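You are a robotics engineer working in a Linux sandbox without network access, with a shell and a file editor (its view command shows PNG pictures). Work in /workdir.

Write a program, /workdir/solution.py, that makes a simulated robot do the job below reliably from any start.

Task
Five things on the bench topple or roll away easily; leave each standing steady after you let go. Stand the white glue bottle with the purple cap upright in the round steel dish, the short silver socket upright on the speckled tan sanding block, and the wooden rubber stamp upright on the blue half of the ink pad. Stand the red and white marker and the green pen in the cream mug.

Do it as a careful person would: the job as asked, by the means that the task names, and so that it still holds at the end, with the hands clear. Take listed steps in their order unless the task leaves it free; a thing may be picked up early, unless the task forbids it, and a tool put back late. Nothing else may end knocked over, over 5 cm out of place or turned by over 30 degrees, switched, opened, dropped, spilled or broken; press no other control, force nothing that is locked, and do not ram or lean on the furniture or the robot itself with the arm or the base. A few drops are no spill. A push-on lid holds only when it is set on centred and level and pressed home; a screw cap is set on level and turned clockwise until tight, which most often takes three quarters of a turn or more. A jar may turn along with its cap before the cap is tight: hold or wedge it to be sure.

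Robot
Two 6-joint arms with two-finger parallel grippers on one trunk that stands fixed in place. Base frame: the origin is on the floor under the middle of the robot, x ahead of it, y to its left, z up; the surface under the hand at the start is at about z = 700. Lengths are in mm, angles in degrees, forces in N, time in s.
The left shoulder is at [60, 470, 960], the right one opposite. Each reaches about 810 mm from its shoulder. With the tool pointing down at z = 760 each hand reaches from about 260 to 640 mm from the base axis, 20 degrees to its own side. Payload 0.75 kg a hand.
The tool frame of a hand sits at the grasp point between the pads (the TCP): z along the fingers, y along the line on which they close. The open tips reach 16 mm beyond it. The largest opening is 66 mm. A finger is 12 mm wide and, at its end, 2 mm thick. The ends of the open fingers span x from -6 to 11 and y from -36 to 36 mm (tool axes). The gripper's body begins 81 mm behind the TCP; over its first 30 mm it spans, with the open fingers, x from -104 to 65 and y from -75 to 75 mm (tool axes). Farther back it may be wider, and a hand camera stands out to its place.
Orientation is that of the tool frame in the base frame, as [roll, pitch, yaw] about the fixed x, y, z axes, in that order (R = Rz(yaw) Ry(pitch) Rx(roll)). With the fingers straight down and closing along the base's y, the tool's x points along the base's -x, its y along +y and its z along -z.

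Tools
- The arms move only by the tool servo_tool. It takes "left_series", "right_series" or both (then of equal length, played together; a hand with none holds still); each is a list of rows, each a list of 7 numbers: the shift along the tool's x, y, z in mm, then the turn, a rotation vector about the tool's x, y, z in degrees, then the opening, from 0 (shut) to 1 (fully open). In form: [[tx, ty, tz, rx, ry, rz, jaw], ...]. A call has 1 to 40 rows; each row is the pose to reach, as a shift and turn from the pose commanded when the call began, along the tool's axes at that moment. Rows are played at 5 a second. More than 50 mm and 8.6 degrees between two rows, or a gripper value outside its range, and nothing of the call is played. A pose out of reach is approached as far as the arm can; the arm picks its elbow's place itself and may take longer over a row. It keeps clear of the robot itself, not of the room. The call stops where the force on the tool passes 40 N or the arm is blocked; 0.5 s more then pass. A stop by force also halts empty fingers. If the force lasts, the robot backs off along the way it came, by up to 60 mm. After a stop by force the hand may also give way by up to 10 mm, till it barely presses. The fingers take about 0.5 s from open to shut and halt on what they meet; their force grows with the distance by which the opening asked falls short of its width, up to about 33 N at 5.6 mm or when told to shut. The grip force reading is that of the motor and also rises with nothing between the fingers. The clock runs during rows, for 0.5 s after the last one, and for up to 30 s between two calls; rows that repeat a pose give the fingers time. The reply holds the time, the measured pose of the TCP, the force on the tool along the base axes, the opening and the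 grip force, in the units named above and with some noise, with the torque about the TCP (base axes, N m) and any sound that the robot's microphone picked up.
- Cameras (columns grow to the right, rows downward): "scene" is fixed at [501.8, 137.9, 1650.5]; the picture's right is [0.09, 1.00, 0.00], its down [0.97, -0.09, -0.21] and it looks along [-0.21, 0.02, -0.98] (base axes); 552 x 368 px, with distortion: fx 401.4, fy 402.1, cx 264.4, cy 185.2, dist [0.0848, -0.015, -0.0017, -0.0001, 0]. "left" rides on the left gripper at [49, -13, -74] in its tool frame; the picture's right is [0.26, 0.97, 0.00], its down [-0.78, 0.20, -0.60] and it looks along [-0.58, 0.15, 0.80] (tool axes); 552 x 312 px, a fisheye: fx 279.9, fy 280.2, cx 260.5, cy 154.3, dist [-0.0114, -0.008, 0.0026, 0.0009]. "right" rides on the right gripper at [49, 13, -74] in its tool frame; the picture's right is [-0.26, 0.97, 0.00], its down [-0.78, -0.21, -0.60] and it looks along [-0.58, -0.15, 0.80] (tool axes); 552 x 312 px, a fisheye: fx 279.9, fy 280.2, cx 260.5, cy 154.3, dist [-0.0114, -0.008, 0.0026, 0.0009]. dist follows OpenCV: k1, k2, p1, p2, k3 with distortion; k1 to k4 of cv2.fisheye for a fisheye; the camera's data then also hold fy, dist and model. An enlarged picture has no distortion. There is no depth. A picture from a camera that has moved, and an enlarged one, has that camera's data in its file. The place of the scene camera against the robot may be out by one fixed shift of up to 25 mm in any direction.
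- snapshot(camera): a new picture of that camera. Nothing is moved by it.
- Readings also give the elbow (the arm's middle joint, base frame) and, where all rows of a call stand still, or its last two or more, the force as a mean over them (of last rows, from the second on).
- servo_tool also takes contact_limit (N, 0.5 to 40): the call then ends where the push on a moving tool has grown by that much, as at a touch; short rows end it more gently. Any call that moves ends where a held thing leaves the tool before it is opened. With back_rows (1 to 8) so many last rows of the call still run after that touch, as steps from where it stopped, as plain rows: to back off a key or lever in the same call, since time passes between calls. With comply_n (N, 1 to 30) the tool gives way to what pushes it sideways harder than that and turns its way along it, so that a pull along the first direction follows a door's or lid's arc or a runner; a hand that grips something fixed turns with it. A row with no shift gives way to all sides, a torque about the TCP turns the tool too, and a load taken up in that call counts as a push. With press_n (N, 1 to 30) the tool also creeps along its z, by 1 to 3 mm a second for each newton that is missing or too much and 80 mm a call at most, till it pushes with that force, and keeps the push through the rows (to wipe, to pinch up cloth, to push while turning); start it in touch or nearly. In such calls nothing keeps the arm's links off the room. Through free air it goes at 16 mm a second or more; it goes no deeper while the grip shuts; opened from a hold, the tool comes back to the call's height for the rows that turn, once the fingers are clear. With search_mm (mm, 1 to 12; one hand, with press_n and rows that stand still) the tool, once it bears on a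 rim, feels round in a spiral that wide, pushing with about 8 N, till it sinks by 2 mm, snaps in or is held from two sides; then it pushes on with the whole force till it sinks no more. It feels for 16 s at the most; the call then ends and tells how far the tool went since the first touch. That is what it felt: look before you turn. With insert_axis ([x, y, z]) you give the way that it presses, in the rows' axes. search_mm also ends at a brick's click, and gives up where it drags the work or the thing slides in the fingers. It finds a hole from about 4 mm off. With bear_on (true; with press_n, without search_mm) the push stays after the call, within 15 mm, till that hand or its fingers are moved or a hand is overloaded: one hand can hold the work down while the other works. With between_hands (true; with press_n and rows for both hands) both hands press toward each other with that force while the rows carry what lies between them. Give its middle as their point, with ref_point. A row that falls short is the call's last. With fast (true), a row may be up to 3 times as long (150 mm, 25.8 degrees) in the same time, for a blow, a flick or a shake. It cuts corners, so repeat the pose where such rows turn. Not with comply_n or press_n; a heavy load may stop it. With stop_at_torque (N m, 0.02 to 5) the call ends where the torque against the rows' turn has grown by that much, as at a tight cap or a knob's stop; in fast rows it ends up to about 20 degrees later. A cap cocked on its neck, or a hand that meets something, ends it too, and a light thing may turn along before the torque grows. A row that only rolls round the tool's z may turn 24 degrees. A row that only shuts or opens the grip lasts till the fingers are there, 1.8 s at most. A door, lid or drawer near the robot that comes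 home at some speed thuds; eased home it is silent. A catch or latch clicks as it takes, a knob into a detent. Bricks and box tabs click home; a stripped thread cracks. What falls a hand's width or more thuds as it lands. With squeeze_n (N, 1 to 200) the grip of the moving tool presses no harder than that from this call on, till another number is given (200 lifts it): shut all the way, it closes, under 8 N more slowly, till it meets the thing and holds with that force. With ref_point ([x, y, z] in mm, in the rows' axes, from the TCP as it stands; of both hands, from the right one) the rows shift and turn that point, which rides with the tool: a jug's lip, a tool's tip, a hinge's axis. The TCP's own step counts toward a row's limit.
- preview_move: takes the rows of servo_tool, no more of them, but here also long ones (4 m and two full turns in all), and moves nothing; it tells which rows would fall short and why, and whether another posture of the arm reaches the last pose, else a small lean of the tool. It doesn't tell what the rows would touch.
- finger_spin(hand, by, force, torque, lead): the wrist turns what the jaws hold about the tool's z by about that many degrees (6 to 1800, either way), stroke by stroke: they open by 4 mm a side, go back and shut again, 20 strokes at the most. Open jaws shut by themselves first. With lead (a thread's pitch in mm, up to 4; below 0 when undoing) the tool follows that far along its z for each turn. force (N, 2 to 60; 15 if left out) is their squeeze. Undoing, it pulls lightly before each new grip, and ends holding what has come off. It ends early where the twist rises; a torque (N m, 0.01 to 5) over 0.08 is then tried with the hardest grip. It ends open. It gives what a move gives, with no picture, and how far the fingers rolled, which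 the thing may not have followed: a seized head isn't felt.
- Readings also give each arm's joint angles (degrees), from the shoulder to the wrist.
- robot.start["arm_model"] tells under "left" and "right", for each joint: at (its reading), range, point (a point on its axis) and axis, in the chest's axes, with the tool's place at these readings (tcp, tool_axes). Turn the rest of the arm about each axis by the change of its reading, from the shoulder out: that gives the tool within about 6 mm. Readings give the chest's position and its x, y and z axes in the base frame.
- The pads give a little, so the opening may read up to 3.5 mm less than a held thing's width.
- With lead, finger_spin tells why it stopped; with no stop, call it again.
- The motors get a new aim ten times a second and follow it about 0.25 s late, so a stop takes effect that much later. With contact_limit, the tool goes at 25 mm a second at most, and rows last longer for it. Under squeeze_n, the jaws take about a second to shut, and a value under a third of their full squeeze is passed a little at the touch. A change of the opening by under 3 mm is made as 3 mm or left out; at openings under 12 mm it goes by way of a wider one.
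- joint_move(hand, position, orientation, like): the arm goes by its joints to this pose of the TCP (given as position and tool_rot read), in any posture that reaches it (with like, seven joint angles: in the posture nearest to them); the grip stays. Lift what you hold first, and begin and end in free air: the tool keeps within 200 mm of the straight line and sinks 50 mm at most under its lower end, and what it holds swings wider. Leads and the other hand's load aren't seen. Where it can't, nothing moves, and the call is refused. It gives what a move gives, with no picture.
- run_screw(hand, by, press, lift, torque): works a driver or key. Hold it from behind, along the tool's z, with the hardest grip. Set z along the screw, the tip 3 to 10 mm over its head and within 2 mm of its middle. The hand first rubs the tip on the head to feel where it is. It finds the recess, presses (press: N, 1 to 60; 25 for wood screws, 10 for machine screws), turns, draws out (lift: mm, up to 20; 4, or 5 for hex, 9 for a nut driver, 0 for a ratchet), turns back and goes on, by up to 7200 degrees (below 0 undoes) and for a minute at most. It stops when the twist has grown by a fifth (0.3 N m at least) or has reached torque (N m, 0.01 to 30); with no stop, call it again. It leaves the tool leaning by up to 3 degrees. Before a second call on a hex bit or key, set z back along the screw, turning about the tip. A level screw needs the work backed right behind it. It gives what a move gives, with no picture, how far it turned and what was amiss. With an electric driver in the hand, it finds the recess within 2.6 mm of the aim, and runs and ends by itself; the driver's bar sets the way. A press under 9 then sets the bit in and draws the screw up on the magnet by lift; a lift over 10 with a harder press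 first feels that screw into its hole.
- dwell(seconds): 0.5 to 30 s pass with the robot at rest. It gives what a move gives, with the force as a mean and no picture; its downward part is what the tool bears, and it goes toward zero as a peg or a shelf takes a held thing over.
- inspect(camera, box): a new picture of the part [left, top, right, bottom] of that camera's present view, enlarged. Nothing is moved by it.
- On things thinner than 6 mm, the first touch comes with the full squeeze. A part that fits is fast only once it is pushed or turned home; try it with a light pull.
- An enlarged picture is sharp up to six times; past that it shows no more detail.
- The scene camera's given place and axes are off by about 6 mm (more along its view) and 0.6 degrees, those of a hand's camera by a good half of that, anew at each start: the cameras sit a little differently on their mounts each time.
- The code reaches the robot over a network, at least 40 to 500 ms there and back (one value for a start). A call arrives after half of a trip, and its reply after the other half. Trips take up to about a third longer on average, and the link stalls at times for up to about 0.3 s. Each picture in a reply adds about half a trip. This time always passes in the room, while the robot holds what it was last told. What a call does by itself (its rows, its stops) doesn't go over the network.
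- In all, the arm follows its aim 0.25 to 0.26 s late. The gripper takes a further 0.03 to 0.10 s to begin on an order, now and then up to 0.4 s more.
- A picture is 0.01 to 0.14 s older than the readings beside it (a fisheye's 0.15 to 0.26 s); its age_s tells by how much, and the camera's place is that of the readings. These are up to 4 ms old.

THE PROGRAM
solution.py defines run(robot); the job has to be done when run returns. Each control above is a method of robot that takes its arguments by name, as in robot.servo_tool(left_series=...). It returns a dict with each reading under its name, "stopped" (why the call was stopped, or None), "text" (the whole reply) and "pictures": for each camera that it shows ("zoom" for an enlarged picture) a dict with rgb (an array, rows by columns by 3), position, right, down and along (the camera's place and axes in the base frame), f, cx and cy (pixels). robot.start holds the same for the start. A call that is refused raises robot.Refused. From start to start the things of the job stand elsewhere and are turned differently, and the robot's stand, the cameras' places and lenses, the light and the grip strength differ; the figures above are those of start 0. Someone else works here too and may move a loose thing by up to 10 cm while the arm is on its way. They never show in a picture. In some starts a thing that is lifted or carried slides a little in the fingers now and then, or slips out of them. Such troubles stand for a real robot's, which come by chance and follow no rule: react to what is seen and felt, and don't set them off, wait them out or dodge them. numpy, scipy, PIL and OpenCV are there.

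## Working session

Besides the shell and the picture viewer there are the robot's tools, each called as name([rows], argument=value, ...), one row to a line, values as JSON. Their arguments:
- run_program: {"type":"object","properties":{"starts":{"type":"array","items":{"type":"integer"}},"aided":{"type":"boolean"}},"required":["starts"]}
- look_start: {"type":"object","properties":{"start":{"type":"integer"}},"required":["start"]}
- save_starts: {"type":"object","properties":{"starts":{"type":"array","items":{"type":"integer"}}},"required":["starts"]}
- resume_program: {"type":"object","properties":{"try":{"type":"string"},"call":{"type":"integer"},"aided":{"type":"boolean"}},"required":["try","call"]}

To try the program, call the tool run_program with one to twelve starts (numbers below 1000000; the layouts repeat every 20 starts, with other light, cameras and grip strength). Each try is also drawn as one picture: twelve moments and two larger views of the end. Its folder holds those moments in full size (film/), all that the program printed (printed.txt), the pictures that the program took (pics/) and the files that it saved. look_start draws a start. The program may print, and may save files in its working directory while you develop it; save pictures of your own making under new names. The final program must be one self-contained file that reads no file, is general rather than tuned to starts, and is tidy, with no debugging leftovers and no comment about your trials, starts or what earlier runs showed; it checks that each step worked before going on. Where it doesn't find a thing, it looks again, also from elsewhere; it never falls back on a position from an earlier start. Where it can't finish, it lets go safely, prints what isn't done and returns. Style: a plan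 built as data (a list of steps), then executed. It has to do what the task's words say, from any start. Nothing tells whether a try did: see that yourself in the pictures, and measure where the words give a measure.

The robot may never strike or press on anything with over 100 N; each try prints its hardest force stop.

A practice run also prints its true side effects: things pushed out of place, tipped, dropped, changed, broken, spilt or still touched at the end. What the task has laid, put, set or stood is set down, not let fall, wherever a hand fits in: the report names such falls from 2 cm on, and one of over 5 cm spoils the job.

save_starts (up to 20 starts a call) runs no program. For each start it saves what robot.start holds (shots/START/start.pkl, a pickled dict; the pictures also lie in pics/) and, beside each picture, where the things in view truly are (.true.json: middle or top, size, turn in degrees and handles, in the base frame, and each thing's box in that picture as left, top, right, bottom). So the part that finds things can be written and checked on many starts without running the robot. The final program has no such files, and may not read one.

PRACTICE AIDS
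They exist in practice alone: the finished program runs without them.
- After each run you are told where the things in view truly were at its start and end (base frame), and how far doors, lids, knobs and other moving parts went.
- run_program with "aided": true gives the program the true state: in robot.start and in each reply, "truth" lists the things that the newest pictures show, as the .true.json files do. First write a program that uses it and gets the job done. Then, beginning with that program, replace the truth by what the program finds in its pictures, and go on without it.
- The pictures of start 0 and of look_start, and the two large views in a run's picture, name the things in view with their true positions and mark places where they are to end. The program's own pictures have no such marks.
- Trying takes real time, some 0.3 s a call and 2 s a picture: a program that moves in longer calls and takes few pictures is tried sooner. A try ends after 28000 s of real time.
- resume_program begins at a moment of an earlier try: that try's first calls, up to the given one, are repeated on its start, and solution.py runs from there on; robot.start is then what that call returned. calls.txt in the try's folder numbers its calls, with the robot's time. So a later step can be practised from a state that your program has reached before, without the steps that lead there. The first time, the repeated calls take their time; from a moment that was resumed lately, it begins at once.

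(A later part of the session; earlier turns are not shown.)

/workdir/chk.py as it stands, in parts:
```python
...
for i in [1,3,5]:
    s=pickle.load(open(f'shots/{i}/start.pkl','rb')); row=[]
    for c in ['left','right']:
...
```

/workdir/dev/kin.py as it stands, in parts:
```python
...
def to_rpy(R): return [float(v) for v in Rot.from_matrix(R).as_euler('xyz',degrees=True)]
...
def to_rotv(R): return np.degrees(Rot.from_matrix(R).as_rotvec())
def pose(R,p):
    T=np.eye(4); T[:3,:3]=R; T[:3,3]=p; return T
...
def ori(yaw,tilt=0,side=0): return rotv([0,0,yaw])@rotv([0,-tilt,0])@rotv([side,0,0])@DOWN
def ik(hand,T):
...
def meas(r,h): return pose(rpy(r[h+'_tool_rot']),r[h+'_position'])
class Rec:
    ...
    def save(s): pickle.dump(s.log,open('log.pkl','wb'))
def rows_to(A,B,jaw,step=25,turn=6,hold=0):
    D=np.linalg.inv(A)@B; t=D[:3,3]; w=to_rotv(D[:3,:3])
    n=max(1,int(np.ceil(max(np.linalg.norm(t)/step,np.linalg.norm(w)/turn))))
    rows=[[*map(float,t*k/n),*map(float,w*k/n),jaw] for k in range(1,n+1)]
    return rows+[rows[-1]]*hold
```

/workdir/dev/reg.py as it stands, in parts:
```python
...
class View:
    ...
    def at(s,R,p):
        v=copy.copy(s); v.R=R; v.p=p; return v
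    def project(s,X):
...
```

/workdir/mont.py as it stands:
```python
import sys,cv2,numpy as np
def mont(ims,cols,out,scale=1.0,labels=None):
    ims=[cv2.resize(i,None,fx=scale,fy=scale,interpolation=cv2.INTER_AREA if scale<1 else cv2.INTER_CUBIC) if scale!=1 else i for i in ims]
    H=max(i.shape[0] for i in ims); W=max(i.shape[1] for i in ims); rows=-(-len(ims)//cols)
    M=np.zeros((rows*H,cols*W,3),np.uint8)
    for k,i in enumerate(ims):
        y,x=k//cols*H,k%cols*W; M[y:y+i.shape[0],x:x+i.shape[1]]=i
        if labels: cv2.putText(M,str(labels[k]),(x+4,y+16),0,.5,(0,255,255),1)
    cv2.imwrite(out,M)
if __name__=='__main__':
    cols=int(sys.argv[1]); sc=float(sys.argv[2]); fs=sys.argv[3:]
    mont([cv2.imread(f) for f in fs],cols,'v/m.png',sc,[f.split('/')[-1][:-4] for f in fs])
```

run_program(starts=[0], aided=true)

```text
start 0: the program ran to its end; ended at 69 s after 81 calls; force stops 0; side effects: none; picture: runs/004_start0/film.png
truly, at the start (base frame, mm): glue bottle middle [369.0, -38.0, 787.0], turned -178.0 degrees; screw dish top [550.0, 10.0, 714.0], turned -90.0 degrees; 19 mm socket middle [386.0, 184.0, 714.0], turned 153.0 degrees; sanding block middle [600.0, 150.0, 715.0], turned -90.0 degrees; rubber stamp middle [604.0, 279.0, 739.0], turned -121.0 degrees; ink pad top [392.0, 383.0, 714.0], turned -120.0 degrees; marker pen middle [309.0, 90.0, 709.0], turned -107.0 degrees; mug middle [488.0, 170.0, 747.0], turned 0.0 degrees; pen middle [288.0, 251.0, 705.0], turned 99.0 degrees; ink pad middle [423.0, 365.0, 708.0], turned -120.0 degrees; spray bottle trigger middle [544.0, -216.0, 925.0], turned to -0.0 degrees (shut 0.0, open 20.0); steel parts dish middle [550.0, 10.0, 721.0], turned -90.0 degrees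; spare plate screw middle [544.0, -92.0, 704.0], turned -70.0 degrees; spray bottle middle [580.0, -210.0, 835.0], turned 10.0 degrees; spare plate screw middle [528.0, -154.0, 704.0], turned 170.0 degrees
truly, at the end (base frame, mm): glue bottle middle [369.0, -38.0, 787.0], turned -178.0 degrees; screw dish top [550.0, 10.0, 714.0], turned -90.0 degrees; 19 mm socket middle [385.0, 184.0, 714.0], turned 152.0 degrees; sanding block middle [600.0, 150.0, 715.0], turned -90.0 degrees; rubber stamp middle [604.0, 279.0, 739.0], turned -121.0 degrees; ink pad top [392.0, 383.0, 714.0], turned -120.0 degrees; marker pen middle [309.0, 90.0, 709.0], turned -107.0 degrees; mug middle [451.0, 174.0, 747.0], turned 9.0 degrees; pen middle [288.0, 251.0, 705.0], turned 99.0 degrees; ink pad middle [423.0, 365.0, 708.0], turned -120.0 degrees; steel parts dish middle [550.0, 10.0, 721.0], turned -90.0 degrees; parts drawer middle [417.0, 80.0, 591.0], slid to 0.0 (shut 0.0, open 330.0); spare plate screw middle [544.0, -92.0, 704.0], turned -70.0 degrees; cross-head screwdriver middle [803.0, 256.0, 711.0], turned -22.0 degrees; spare plate screw middle [574.0, -108.0, 704.0], turned 40.0 degrees; spare plate screw middle [528.0, -154.0, 704.0], turned 170.0 degrees
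truly, parts that move: spray bottle trigger turns from 0 (shut) to 20 (open) degrees: -0 at the start, -0 to -0 on the way, -0 at the end; parts drawer slides from 0 (shut) to 330 (open) mm: 0 at the start, 0 to 0 on the way, 0 at the end; raised staple slides from 0 (shut) to 4 (open) mm: 0 at the start, 0 to 0 on the way, 0 at the end; worn castor wheel turns from 0 (shut) to 360 (open) degrees: -0 at the start, -0 to -0 on the way, -0 at the end
[45.5, 276.1, 1077.3] [94.3, -30.6, 0.0, 115.2, 0.0, 96.2, -0.4]
[45.4, -277.8, 1076.7] [94.3, -30.6, 0.0, 115.2, 0.1, 96.7, -0.2]
-90 0 720 2 left hand would fall short: row 2, 3, 4, 5, 6, 7, 8, 9, 10, 11, 12, 13, 14, 15, 16, 17, 18, 19, 20, 21, 22, 23, 24, 25, 26, 27 (ro
-90 0 800 2 left hand would fall short: row 2, 3, 4, 5, 6, 7 (row 2: joint 6 at its end (1 is at the shoulder); short by 43.0 mm and 6.0 degre
-90 0 900 1 left hand would fall short: row 1, 2, 3, 4 (row 1: joint 6 at its end (1 is at the shoulder); short by 23.0 mm and 5.0 degrees; an
-90 250 720 2 every row is in reach
-90 250 800 1 every row is in reach
-90 250 900 1 left hand would fall short: row 26 (row 26: the arm would meet the robot's body; short by 8.0 mm and 0.0 degrees; no clear posture
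0 0 720 2 left hand would fall short: row 2, 3, 4, 5, 6, 7, 8, 9, 10, 11, 12, 13, 14, 15, 16, 17, 18, 19, 20, 21, 22, 23, 24, 25, 26, 27 (ro
0 0 800 2 every row is in reach
0 0 900 2 every row is in reach
0 250 720 2 every row is in reach
0 250 800 2 every row is in reach
0 250 900 2 left hand would fall short: row 27 (row 27: the arm would meet the robot's body; short by 8.0 mm and 0.0 degrees; no clear posture
```

```bash
cd /workdir; python3 - <<'E'
import pickle,cv2
from mont import mont
L=pickle.load(open(f'runs/004_start0/log.pkl','rb'))
prev=None
for i,(n,k,o) in enumerate(L):
    for t in o.get('truth',[]):
        if t['name']=='mug' and t['centre']!=prev: prev=t['centre']; print(i,n,prev,o.get('left_position'))
    if n=='preview_move': print(o['text'][-330:])
Z=[(i,o['pictures']['zoom']['rgb'][:,:,::-1]) for i,(n,k,o) in enumerate(L) if n=='inspect' and k['camera']=='scene'][9:]
S=[(i,o['pictures']['scene']['rgb'][:,:,::-1]) for i,(n,k,o) in enumerate(L) if n=='snapshot' and k['camera']=='scene']
A=[S[0],Z[0],Z[1],S[2],Z[2],Z[3]]
mont([a[1] for a in A],3,'v/m.png',1,[a[0] for a in A])
E
```

```text
0 start [488.0, 170.0, 747.0] [400.2, 323.3, 1026.8]
46 servo_tool [493.0, 169.0, 749.0] [568.5, 179.5, 815.0]
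49 servo_tool [477.0, 172.0, 747.0] [490.9, 188.3, 871.9]
54 servo_tool [471.0, 174.0, 747.0] [504.0, 158.5, 884.8]
69 servo_tool [451.0, 174.0, 747.0] [442.4, 179.7, 893.4]
left hand would fall short: row 2, 3, 4, 5, 6, 7, 8, 9, 10, 11, 12, 13, 14, 15, 16, 17, 18, 19, 20, 21, 22, 23, 24, 25, 26, 27 (row 2: joint 6 at its end (1 is at the shoulder); short by 75.0 mm and 8.0 degrees; no clear posture reaches the last pose from here)
left hand would fall short: row 2, 3, 4, 5, 6, 7 (row 2: joint 6 at its end (1 is at the shoulder); short by 43.0 mm and 6.0 degrees; another posture of the arm reaches the last pose)
left hand would fall short: row 1, 2, 3, 4 (row 1: joint 6 at its end (1 is at the shoulder); short by 23.0 mm and 5.0 degrees; another posture of the arm reaches the last pose)
every row is in reach
every row is in reach
left hand would fall short: row 26 (row 26: the arm would meet the robot's body; short by 8.0 mm and 0.0 degrees; no clear posture reaches the last pose from here; it does with the tool turned by [0.0, 15.0, -2.0] degrees about the base axes)
left hand would fall short: row 2, 3, 4, 5, 6, 7, 8, 9, 10, 11, 12, 13, 14, 15, 16, 17, 18, 19, 20, 21, 22, 23, 24, 25, 26, 27 (row 2: joint 2 at its end (1 is at the shoulder); short by 19.0 mm and 4.0 degrees; no clear posture reaches the last pose from here)
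every row is in reach
every row is in reach
every row is in reach
every row is in reach
left hand would fall short: row 27 (row 27: the arm would meet the robot's body; short by 8.0 mm and 0.0 degrees; no clear posture reaches the last pose from here; it does with the tool turned by [-7.0, 9.0, -9.0] degrees about the base axes)
```

View /workdir/v/m.png

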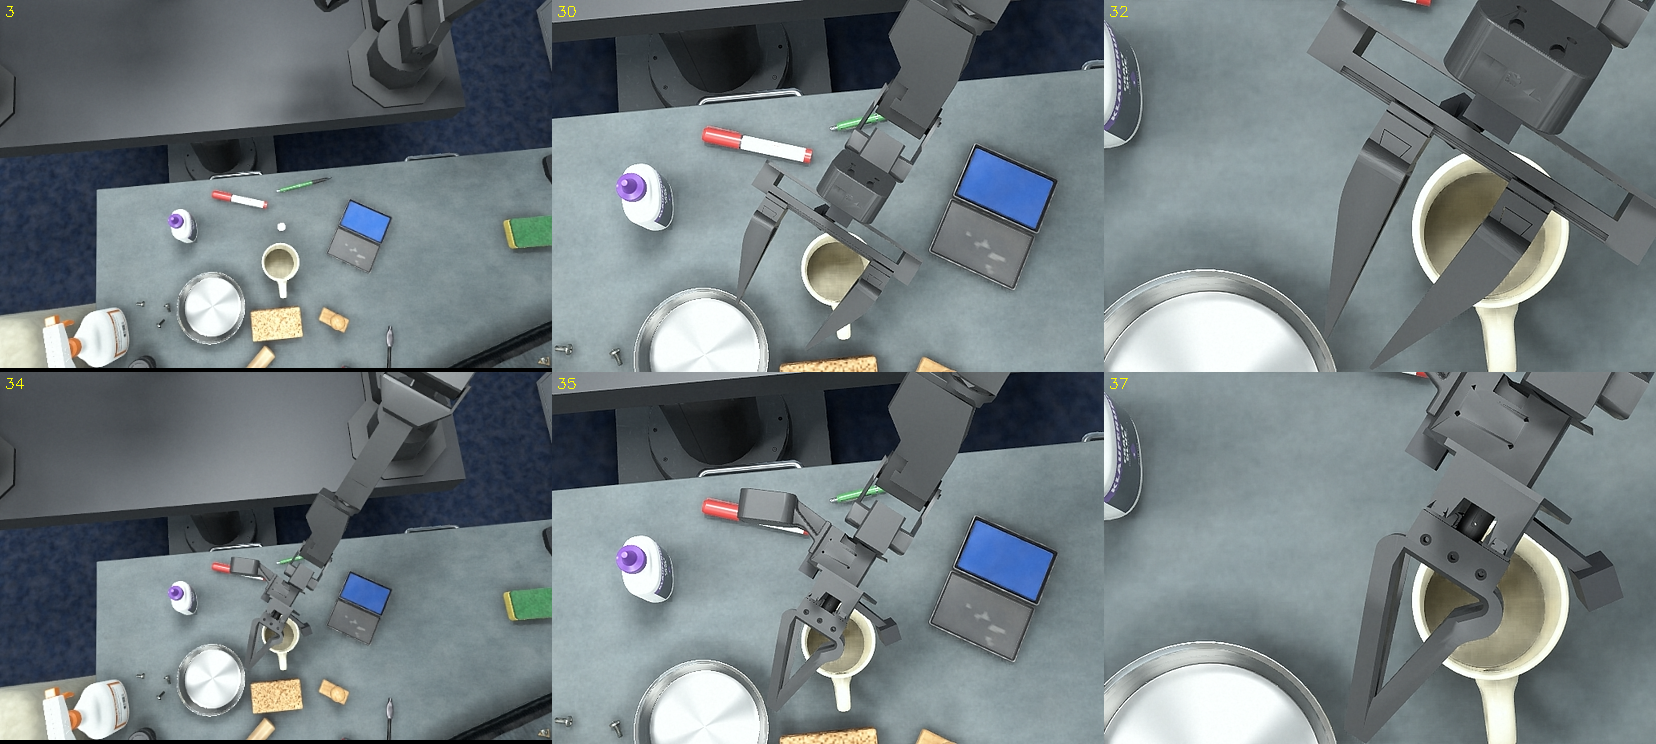

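```bash
cd /workdir; python3 - <<'E'
import pickle,sys; sys.path.insert(0,'dev')
from kin import *
np.set_printoptions(suppress=True,linewidth=200)
L=pickle.load(open(f'runs/004_start0/log.pkl','rb'))
for i,(n,k,o) in enumerate(L[:46]):
    if n=='servo_tool':
        M=meas(o,'left'); T=k['cmd']; q=ik('left',T)
        print(i,(M-T)[:3,3].round(1),to_rotv(M[:3,:3]@T[:3,:3].T).round(1),q.round(0),o['left_joint angles'],[ (a,b) for a,b in o.items() if not a.startswith(('left_','right_','chest','truth','text','time','pict','stopped'))])
E
```

```text
13 [-4.6  1.7 -3.4] [ 0.9  0.5 -0.2] [ 42. -20.   0. 112.  -0.  88. -18.] [42.5, -19.9, 0.0, 112.9, -0.3, 87.9, -17.7] [("left joints allow a turn about the tool's z of", [150.0, -190.0])]
14 [-2.7  5.2 -6.1] [ 1.   1.  -0.1] [43. 16.  0. 88.  0. 66. -2.] [42.9, 16.5, 0.0, 88.8, 0.4, 66.1, -2.4] [("left joints allow a turn about the tool's z of", [170.0, -170.0])]
16 [-2.5  4.8 -5.8] [ 0.9  0.9 -0.1] [43. 16.  0. 88.  0. 66. -2.] [42.9, 16.5, 0.0, 88.7, 0.4, 66.1, -2.4] [("left joints allow a turn about the tool's z of", [170.0, -170.0])]
19 [-1.8  3.8 -5.6] [ 0.6  0.8 -0.1] [43. 16.  0. 88.  0. 66. -2.] [42.9, 16.6, 0.0, 88.7, 0.5, 65.9, -2.4] [("left joints allow a turn about the tool's z of", [170.0, -170.0])]
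22 [-1.6  3.6 -5.5] [ 0.8  0.6 -0.1] [43. 16.  0. 88.  0. 66. -2.] [43.0, 16.6, 0.0, 88.6, 0.3, 65.9, -2.3] [("left joints allow a turn about the tool's z of", [170.0, -170.0])]
25 [-1.7  3.5 -5.4] [ 0.8  0.8 -0.1] [43. 16.  0. 88.  0. 66. -2.] [43.0, 16.6, 0.0, 88.5, 0.3, 66.0, -2.3] [("left joints allow a turn about the tool's z of", [170.0, -170.0])]
28 [-1.4  0.6 -7.7] [ 0.8  0.9 -0.4] [  40.   20.    0.  114. -180.   38.  180.] [40.0, 20.0, 0.0, 113.9, -0.6, -37.6, 0.4] [("left joints allow a turn about the tool's z of", [170.0, -170.0])]
31 [-0.9  1.  -7.6] [ 0.8  0.7 -0.1] [  40.   20.    0.  114. -180.   38.  180.] [40.0, 20.0, 0.0, 113.8, -0.3, -37.6, 0.0] [("left joints allow a turn about the tool's z of", [170.0, -170.0])]
33 [ 0.1  1.3 -6.2] [0.4 0.5 0.2] [  40.   20.    0.  114. -180.   38.   90.] [40.0, 20.0, 0.0, 113.8, 0.4, -38.1, -90.4] [("left joints allow a turn about the tool's z of", [80.0, -260.0])]
36 [ 0.   1.2 -6.5] [0.4 0.6 0.3] [  40.   20.    0.  114. -180.   38.   90.] [40.1, 20.1, 0.0, 113.8, 0.8, -38.1, -90.4] [("left joints allow a turn about the tool's z of", [80.0, -260.0])]
38 [ 48.4 -23.5 -28.3] [  8.  -43.  -30.8] [43. 15.  0. 82.  0. 73. -2.] [49.9, 11.7, 0.0, 104.7, 131.1, -30.2, -175.3] [('left hand out of reach, approached as far as the arm can', 'row 10 (row 10: joint 6 at its end (1 is at the shoulder); short by 2.0 mm and 3.0 degrees)'), ("left joints allow a turn about the tool's z of", [0.0, -350.0])]
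39 [116.2 -32.8  18.5] [  7.1 -44.3 -30.1] [43. 20.  0. 94.  0. 56. -2.] [43.9, 25.0, 0.0, 96.3, 124.3, -22.1, -170.8] [("left joints allow a turn about the tool's z of", [0.0, -340.0])]
40 [108.4  18.5 -51. ] [  7.  -44.8 -30. ] [ 57.  31.   0.  76.  -0.  73. -13.] [57.5, 32.6, 0.0, 96.7, 116.1, -37.3, -175.6] [("left joints allow a turn about the tool's z of", [0.0, -350.0])]
41 [108.6  18.2 -50.8] [  7.  -44.8 -30. ] [ 57.  31.   0.  76.  -0.  73. -13.] [57.5, 32.6, 0.0, 96.6, 116.1, -37.3, -175.6] [("left joints allow a turn about the tool's z of", [0.0, -350.0])]
44 [108.5  17.6 -50.4] [  7.  -44.9 -30. ] [ 57.  31.   0.  76.  -0.  73. -13.] [57.5, 32.6, 0.0, 96.5, 116.1, -37.3, -175.6] [("left joints allow a turn about the tool's z of", [0.0, -350.0])]
45 [163.5 -40.2 -27.4] [  8.  -43.7 -32.4] [ 42.   8.   0. 112.   0.  60. -18.] [41.7, 22.7, 0.0, 108.4, 113.1, -25.7, -176.0] [('left hand out of reach, approached as far as the arm can', 'row 6 (row 6: joint 6 at its end (1 is at the shoulder); short by 14.0 mm and 1.0 degrees)'), ("left joints allow a turn about the tool's z of", [0.0, -350.0])]
```

```bash
cd /workdir; cat > t3.py <<'E'
import pickle,sys; sys.path.insert(0,'dev')
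from reg import *; from mont import mont
L=pickle.load(open(f'runs/004_start0/log.pkl','rb'))
def rect(i,j,ax,rng,zr,sc):
    v=View(L[i][2]['pictures']['zoom']); T=meas(L[j][2],'left'); T[:3,3]+=[17,4,-1]
    a=np.arange(rng[0],rng[1],1/sc); z=np.arange(zr[0],zr[1],1/sc)
    P=np.zeros((len(a),len(z),3)); P[...,ax]=a[:,None]; P[...,2]=z[None]
    u=v.project(P@T[:3,:3].T+T[:3,3]).astype(np.float32); im=cv2.remap(v.rgb[:,:,::-1],u[...,0],u[...,1],cv2.INTER_CUBIC)
    im=(255*(im/255.)**0.7).astype(np.uint8)
    for t in range(-400,400,20):
        if rng[0]<t<rng[1]: y=int((t-rng[0])*sc); cv2.line(im,(0,y),(9999,y),(0,200,255) if t==0 else (160,120,60),1); cv2.putText(im,str(t),(0,y-2),0,.35,(0,0,255))
        if zr[0]<t<zr[1]: x=int((t-zr[0])*sc); cv2.line(im,(x,0),(x,9999),(0,200,255) if t==0 else (160,120,60),1); cv2.putText(im,str(t),(x+1,10),0,.35,(0,0,255))
    return im
mont([rect(30,28,1,(-110,110),(-290,30),2.4),rect(35,33,0,(-140,80),(-290,30),2.4),rect(32,31,1,(-55,55),(-130,30),4.8),rect(37,36,0,(-45,65),(-130,30),4.8)],2,'v/m.png')
E
python3 t3.py
```

```text
(no output)
```

View /workdir/v/m.png

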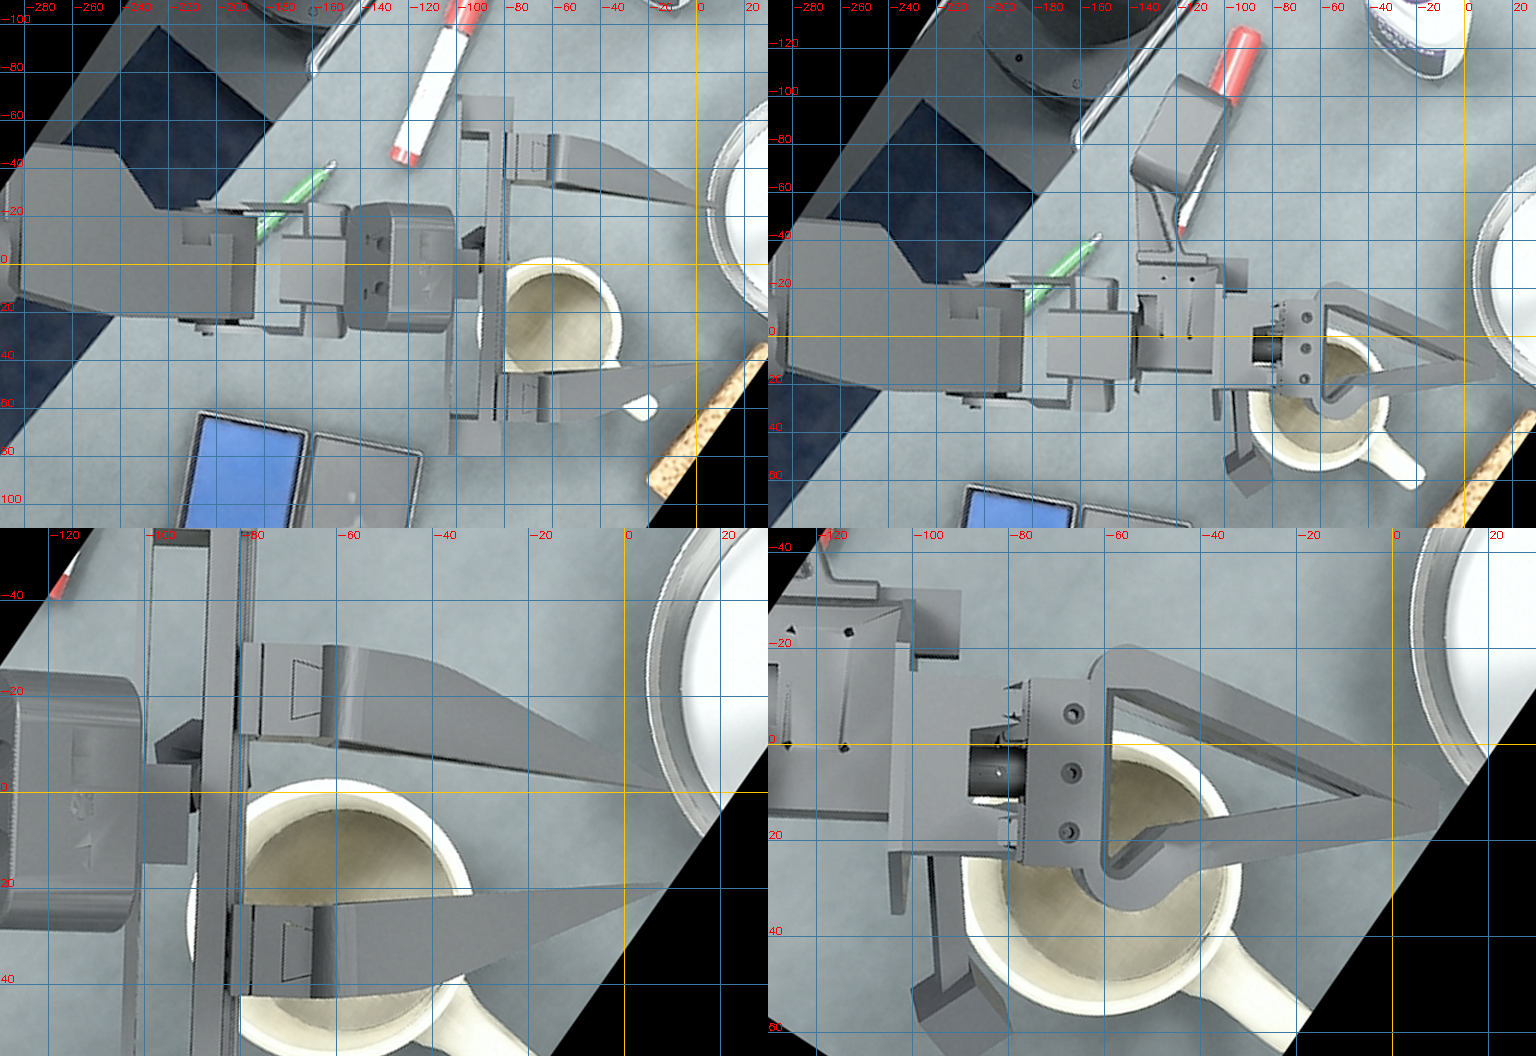

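```bash
cd /workdir; cat > t4.py <<'E'
import pickle,sys; sys.path.insert(0,'dev')
from reg import *; from mont import mont
L=pickle.load(open(f'runs/004_start0/log.pkl','rb'))
ims=[];ims2=[]
for j in (16,19,22,25):
    o=L[j][2]; T=meas(o,'left'); g=o['left_finger_gap']; print(g)
    for i,c,out in ((j+1,'left',ims2),(j+2,'zoom',ims)):
        v=View(L[i][2]['pictures'][c]); im=(255*(v.rgb[:,:,::-1]/255.)**0.7).astype(np.uint8).copy()
        for s in (-1,1):
            for x,z,col in ((-6,16,(0,0,255)),(6,16,(0,255,0)),(0,0,(255,0,0))):
                u=v.project(T[:3,:3]@[x,s*g/2,z]+T[:3,3]); cv2.circle(im,tuple(np.round(u).astype(int).tolist()),2,col,-1)
        out.append(im)
mont([ims[0],ims[2],ims[3],ims2[0],ims2[2],ims2[3]],3,'v/m.png')
E
python3 t4.py
```

```text
66.1
39.9
20.1
0.0
```

View /workdir/v/m.png

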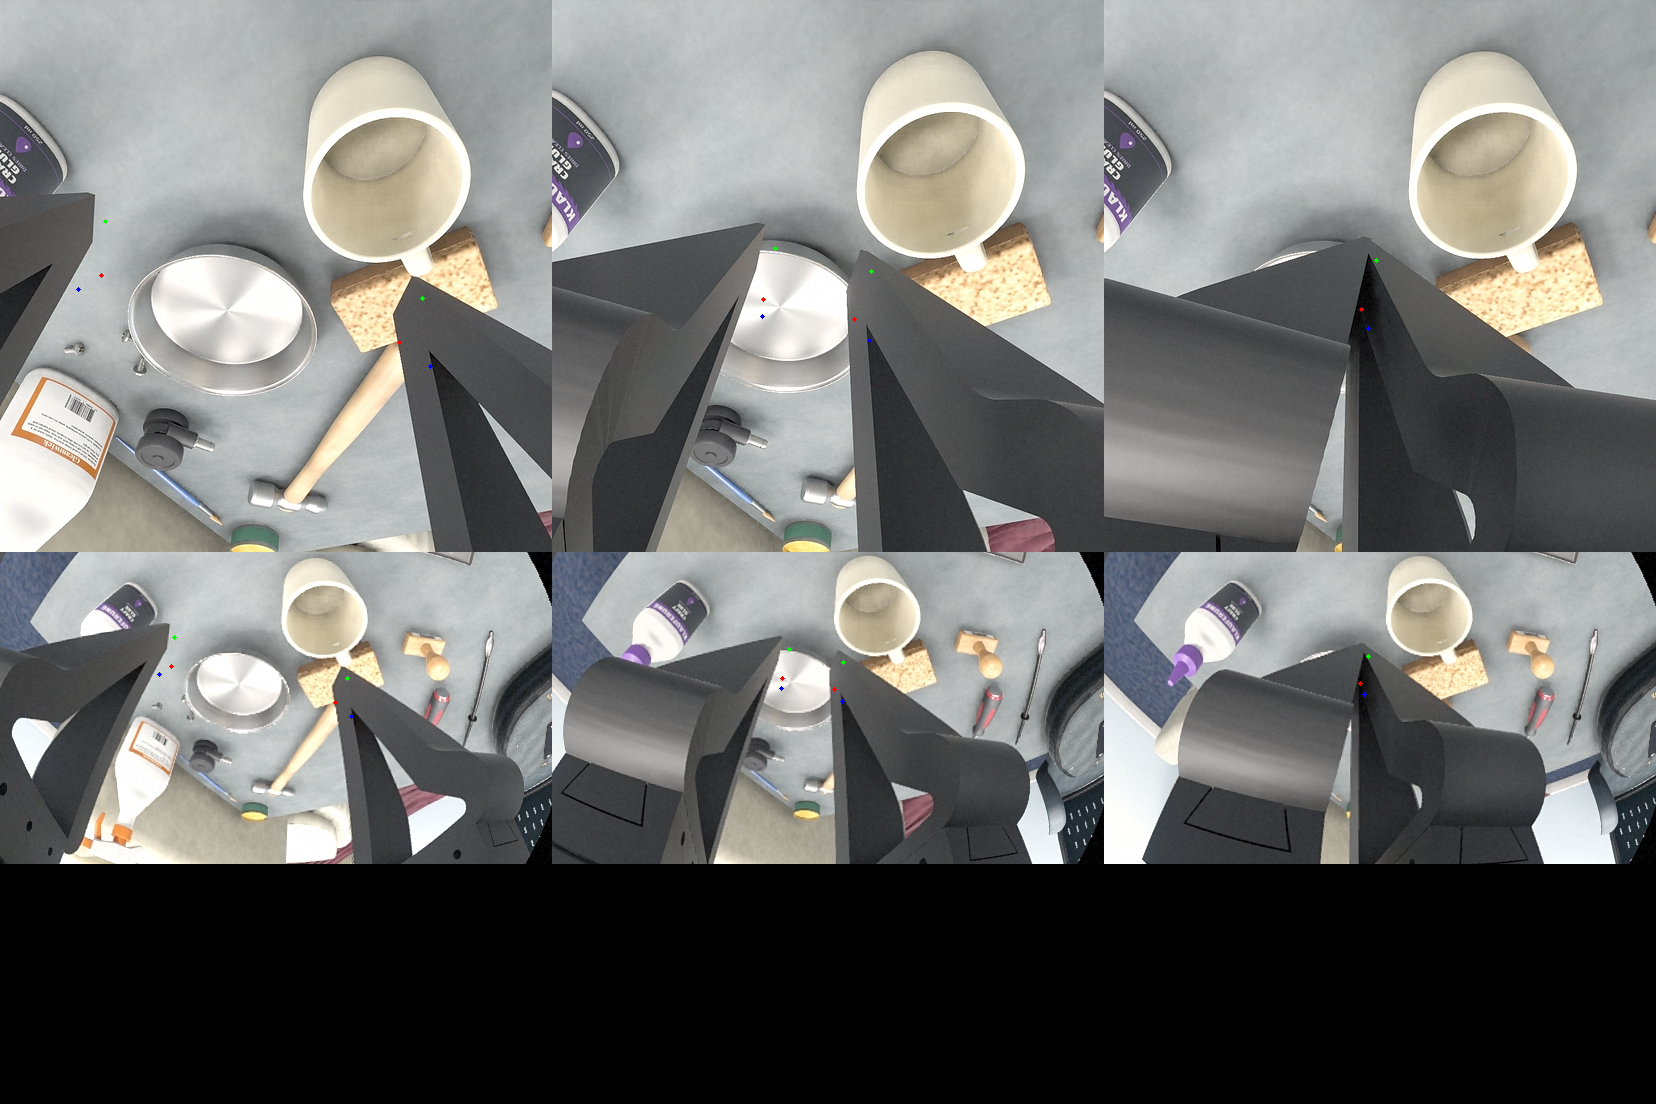

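```bash
cd /workdir; cat > t5.py <<'E'
import pickle,sys; sys.path.insert(0,'dev')
from reg import *; from mont import mont
from scipy.ndimage import map_coordinates
np.set_printoptions(suppress=True,linewidth=200,precision=2)
L=pickle.load(open(f'runs/004_start0/log.pkl','rb'))
obs=[]
def rel(p,T):
    v=View(p); return v.at(T[:3,:3].T@v.R,T[:3,:3].T@(v.p-T[:3,3]))
for j in (16,19,22):
    o=L[j][2]; obs.append((0,rel(L[j+2][2]['pictures']['zoom'],meas(o,'left')),o['left_finger_gap'],2.))
ids={}
for i in range(20):
    s=pickle.load(open(f'shots/{i}/start.pkl','rb'))
    for k,h in enumerate(('left','right')):
        v=rel(s['pictures'][h],meas(s,h)); obs.append((2*i+k,v,66.,1.))
        if i<3: print(h,v.p,v.R[:,2])
def edges(g,gap):
    xa,xb,t,xc,yc,xd,yd=g; out=[]
    for s in (-1,1):
        f=lambda x,y,z:np.array([x,s*(gap/2+y),z])
        A,A2,B,C,D=f(xa,0,16),f(xa,t,16),f(xb,0,16),f(xc,yc,-14),f(xd,yd,-14)
        for P,Q,n in ((C,A2,8),(A,B,5),(B,D,8)):
            w=np.linspace(.15,.85,n)[:,None]; out.append((P+(Q-P)*w,np.tile(Q-P,(n,1)),np.full(n,s)))
    return [np.concatenate(a) for a in zip(*out)]
g=np.array([7,-3,2,14,13,-14,3.]); c=np.zeros((40,3)); c[0]=[-4,2,0]
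for it,rng in enumerate((10,8,5,3,2,2)):
    M=[]
    for k,v,gap,sc in obs:
        P,Dr,S=edges(g,gap); w=v.at(v.R,v.p+c[k]); u=w.project(P); t=w.project(P+Dr*.01)-u; t/=np.linalg.norm(t,axis=1)[:,None]; n=np.c_[t[:,1],-t[:,0]]*(-S[:,None])
        o=np.arange(-rng*sc,rng*sc+.1,.25); G=cv2.GaussianBlur(np.log(v.rgb.max(2).astype(np.float32)+30),(0,0),.7)
        U=u[:,None]+n[:,None]*o[:,None]; pr=map_coordinates(G,[U[...,1],U[...,0]],order=1); d=np.zeros_like(pr); d[:,4:-4]=pr[:,8:]-pr[:,:-8]
        b=d.argmax(1); M.append((U[np.arange(len(u)),b],n,d.max(1)>.15))
    def res(x):
        r=[]
        for (k,v,gap,sc),(U,n,ok) in zip(obs,M):
            P,_,_=edges(x[:7],gap); r.append(((v.at(v.R,v.p+x[7+3*k:10+3*k]).project(P)-U)*n).sum(1)*ok/.3)
        return np.concatenate(r+[x[7:]/3.])
    f=least_squares(res,np.r_[g,c.ravel()],loss='cauchy',f_scale=max(rng/1.,2),max_nfev=15); g=f.x[:7]; c=f.x[7:].reshape(-1,3); print(g,np.median(np.abs(f.fun))*.3,c.mean(0),c.std(0))
print(c[0::2].T,c[1::2].T,sep='\n'); print(c[0::2].mean(0),c[1::2].mean(0))
ims=[]
for k,v,gap,sc in obs[:2]+obs[4:8]:
    im=v.rgb[:,:,::-1].copy()
    for u in v.at(v.R,v.p+c[k]).project(edges(g,gap)[0]): cv2.circle(im,tuple(np.round(u).astype(int).tolist()),1,(0,0,255),-1)
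    ims.append(im[150:420] if sc>1 else im[:270])
mont(ims,3,'v/m.png')
E
python3 t5.py
```

```text
left [ 48.85 -12.73 -73.84] [-0.58  0.15  0.8 ]
right [ 47.96  12.79 -73.21] [-0.58 -0.15  0.8 ]
left [ 48.72 -12.33 -73.72] [-0.58  0.15  0.8 ]
right [ 47.71  12.81 -73.13] [-0.58 -0.15  0.8 ]
left [ 49.19 -12.67 -73.75] [-0.58  0.15  0.8 ]
right [ 47.99  13.29 -73.13] [-0.58 -0.15  0.8 ]
[  8.71  -1.27   1.97  14.56  15.07 -12.43   3.25] 0.25984178226816657 [-0.2   0.52  0.08] [2.32 1.65 2.67]
[  8.99  -0.79   2.22  14.9   15.31 -11.55   3.  ] 0.25116003744832754 [-0.01  0.72 -0.28] [2.54 1.85 2.81]
[  8.99  -0.76   2.1   14.84  15.52 -11.33   2.89] 0.23706999461170025 [-0.02  0.73 -0.33] [2.58 1.88 2.93]
[  8.93  -0.73   2.3   14.82  15.63 -11.28   2.84] 0.23713847178346248 [-0.06  0.74 -0.35] [2.62 1.88 2.96]
[  8.89  -0.77   2.31  14.75  15.7  -11.35   2.86] 0.23404340255996517 [-0.1   0.74 -0.36] [2.63 1.88 2.99]
[  8.88  -0.76   2.35  14.75  15.69 -11.36   2.86] 0.2419735596120507 [-0.1   0.74 -0.36] [2.64 1.88 2.99]
[[ 0.2   2.86 -0.7   2.47  4.17  0.67 -1.74  2.41  2.54  4.    2.76  0.71  4.48  0.54 -1.74  0.26 -3.05 -3.01  3.26 -1.48]
 [ 3.1   0.84 -0.47  0.07 -3.56  1.61 -0.54 -0.45  0.15 -0.28  2.6  -1.82  2.25 -2.38 -2.74  2.87  4.25  0.71  3.74  0.19]
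 [-3.11  0.91  2.35 -0.6  -0.4   1.1   0.2   3.45  1.31 -3.66  2.33 -1.5  -2.   -1.31 -1.94 -1.94  1.74  1.19  5.94 -5.5 ]]
[[ 1.12 -3.77 -0.09 -3.6  -4.35 -0.42  0.75 -1.34 -1.66 -1.89 -2.97  2.82  0.46 -1.06 -4.39  1.51 -0.31  0.94 -7.27  1.85]
 [ 0.26 -0.73  2.33 -1.16 -0.5  -0.73 -1.31  2.16 -0.66 -0.3   1.63  3.89  2.47  2.64  1.74  1.13  0.56  0.25  2.    3.72]
 [ 3.04  7.85  0.24 -1.57 -1.71 -1.29 -0.69 -3.26  0.18  2.26  2.56 -3.23 -1.79 -0.14 -3.82 -4.05 -0.86 -8.57  2.58 -0.83]]
[ 0.98  0.51 -0.07] [-1.18  0.97 -0.66]
```

View /workdir/v/m.png

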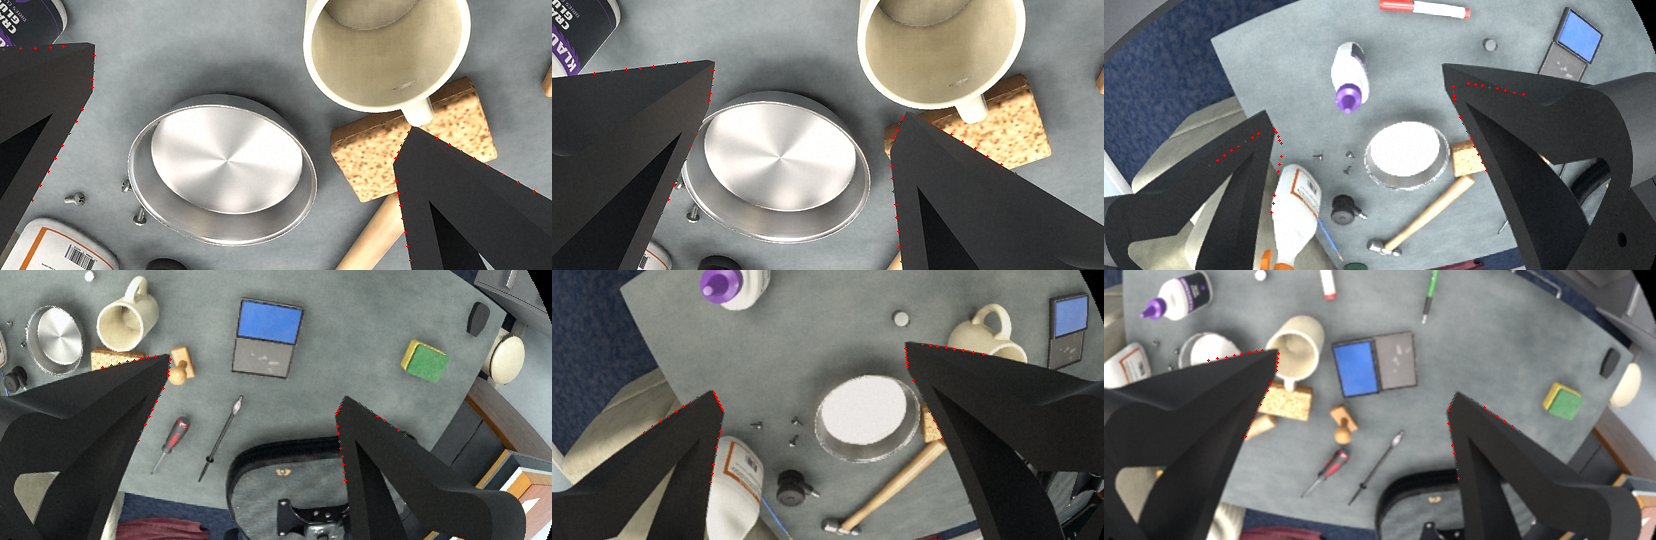

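```bash
cd /workdir
cat > dev/p4.py <<'E'
def run(robot):
    R=Rec(robot)
    try: go(R)
    finally: R.save()
def go(R):
    cmd={}
    def jm(h,T):
        cmd[h]=T; R.joint_move(hand=h,position=list(T[:3,3]),orientation=to_rpy(T[:3,:3]))
    park={h:pose(ori(-s*95),[45,s*280,1080]) for h,s in (('left',1),('right',-1))}
    for h in park: jm(h,park[h])
    def mv(h,T,hold=2,jaw=1.0,**k):
        o=R.servo_tool(**{h+'_series':rows_to(cmd[h],T,jaw,hold=hold,step=40,turn=8)}); cmd[h]=T; R.log[-1]=('servo_tool',dict(hand=h,cmd=T),o)
        if o['stopped'] or 'out of reach' in o['text']: print(o['text'][:0],o['stopped'],'short'); raise SystemExit
    o=R.snapshot(camera='scene'); D={t['name']:t for t in o['truth'] if 'size' in t and 'centre' in t}
    for j in range(3):
        for i in range(3): R.inspect(camera='scene',box=[i*184,j*122,i*184+184,j*122+124])
    for h,s in (('left',1),('right',-1)):
        S=np.array([60,470*s]); used=False
        for n in ('glue bottle','19 mm socket','rubber stamp','marker pen','pen','mug','ink pad','sanding block','steel parts dish'):
            if n not in D: continue
            c=np.array(D[n]['centre']); 
            if (c[1]>0)!=(s>0): continue
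            d=c[:2]-S; r=np.linalg.norm(d); yaw=np.degrees(np.arctan2(d[1],d[0])); tilt=np.clip((r-540)/3.2,0,40)
            Rm=ori(yaw,tilt); z=max(D[n]['foot_top_z'][1]+60,830)
            if np.linalg.norm(np.array(D['glue bottle']['centre'][:2])-c[:2])<190: z=930
            hi=pose(Rm,[*(c[:2]-d/r*45),990]); lo=pose(Rm,[*(c[:2]-d/r*25),z])
            if any(ik(h,T) is None or ik(h,T)[3]<28 for T in (hi,lo)): continue
            if not used: mv(h,pose(ori(-s*50),[260,s*250,1060])); used=True
            mv(h,hi,hold=0); mv(h,lo); R.snapshot(camera=h); R.log[-1][1]['thing']=n; R.inspect(camera=h,box=[130,20,400,200]); mv(h,hi,hold=0)
        if used: mv(h,pose(ori(-s*50),[260,s*250,1060])); mv(h,park[h])
E
cat dev/kin.py dev/p4.py > solution.py
```

```text
(no output)
```

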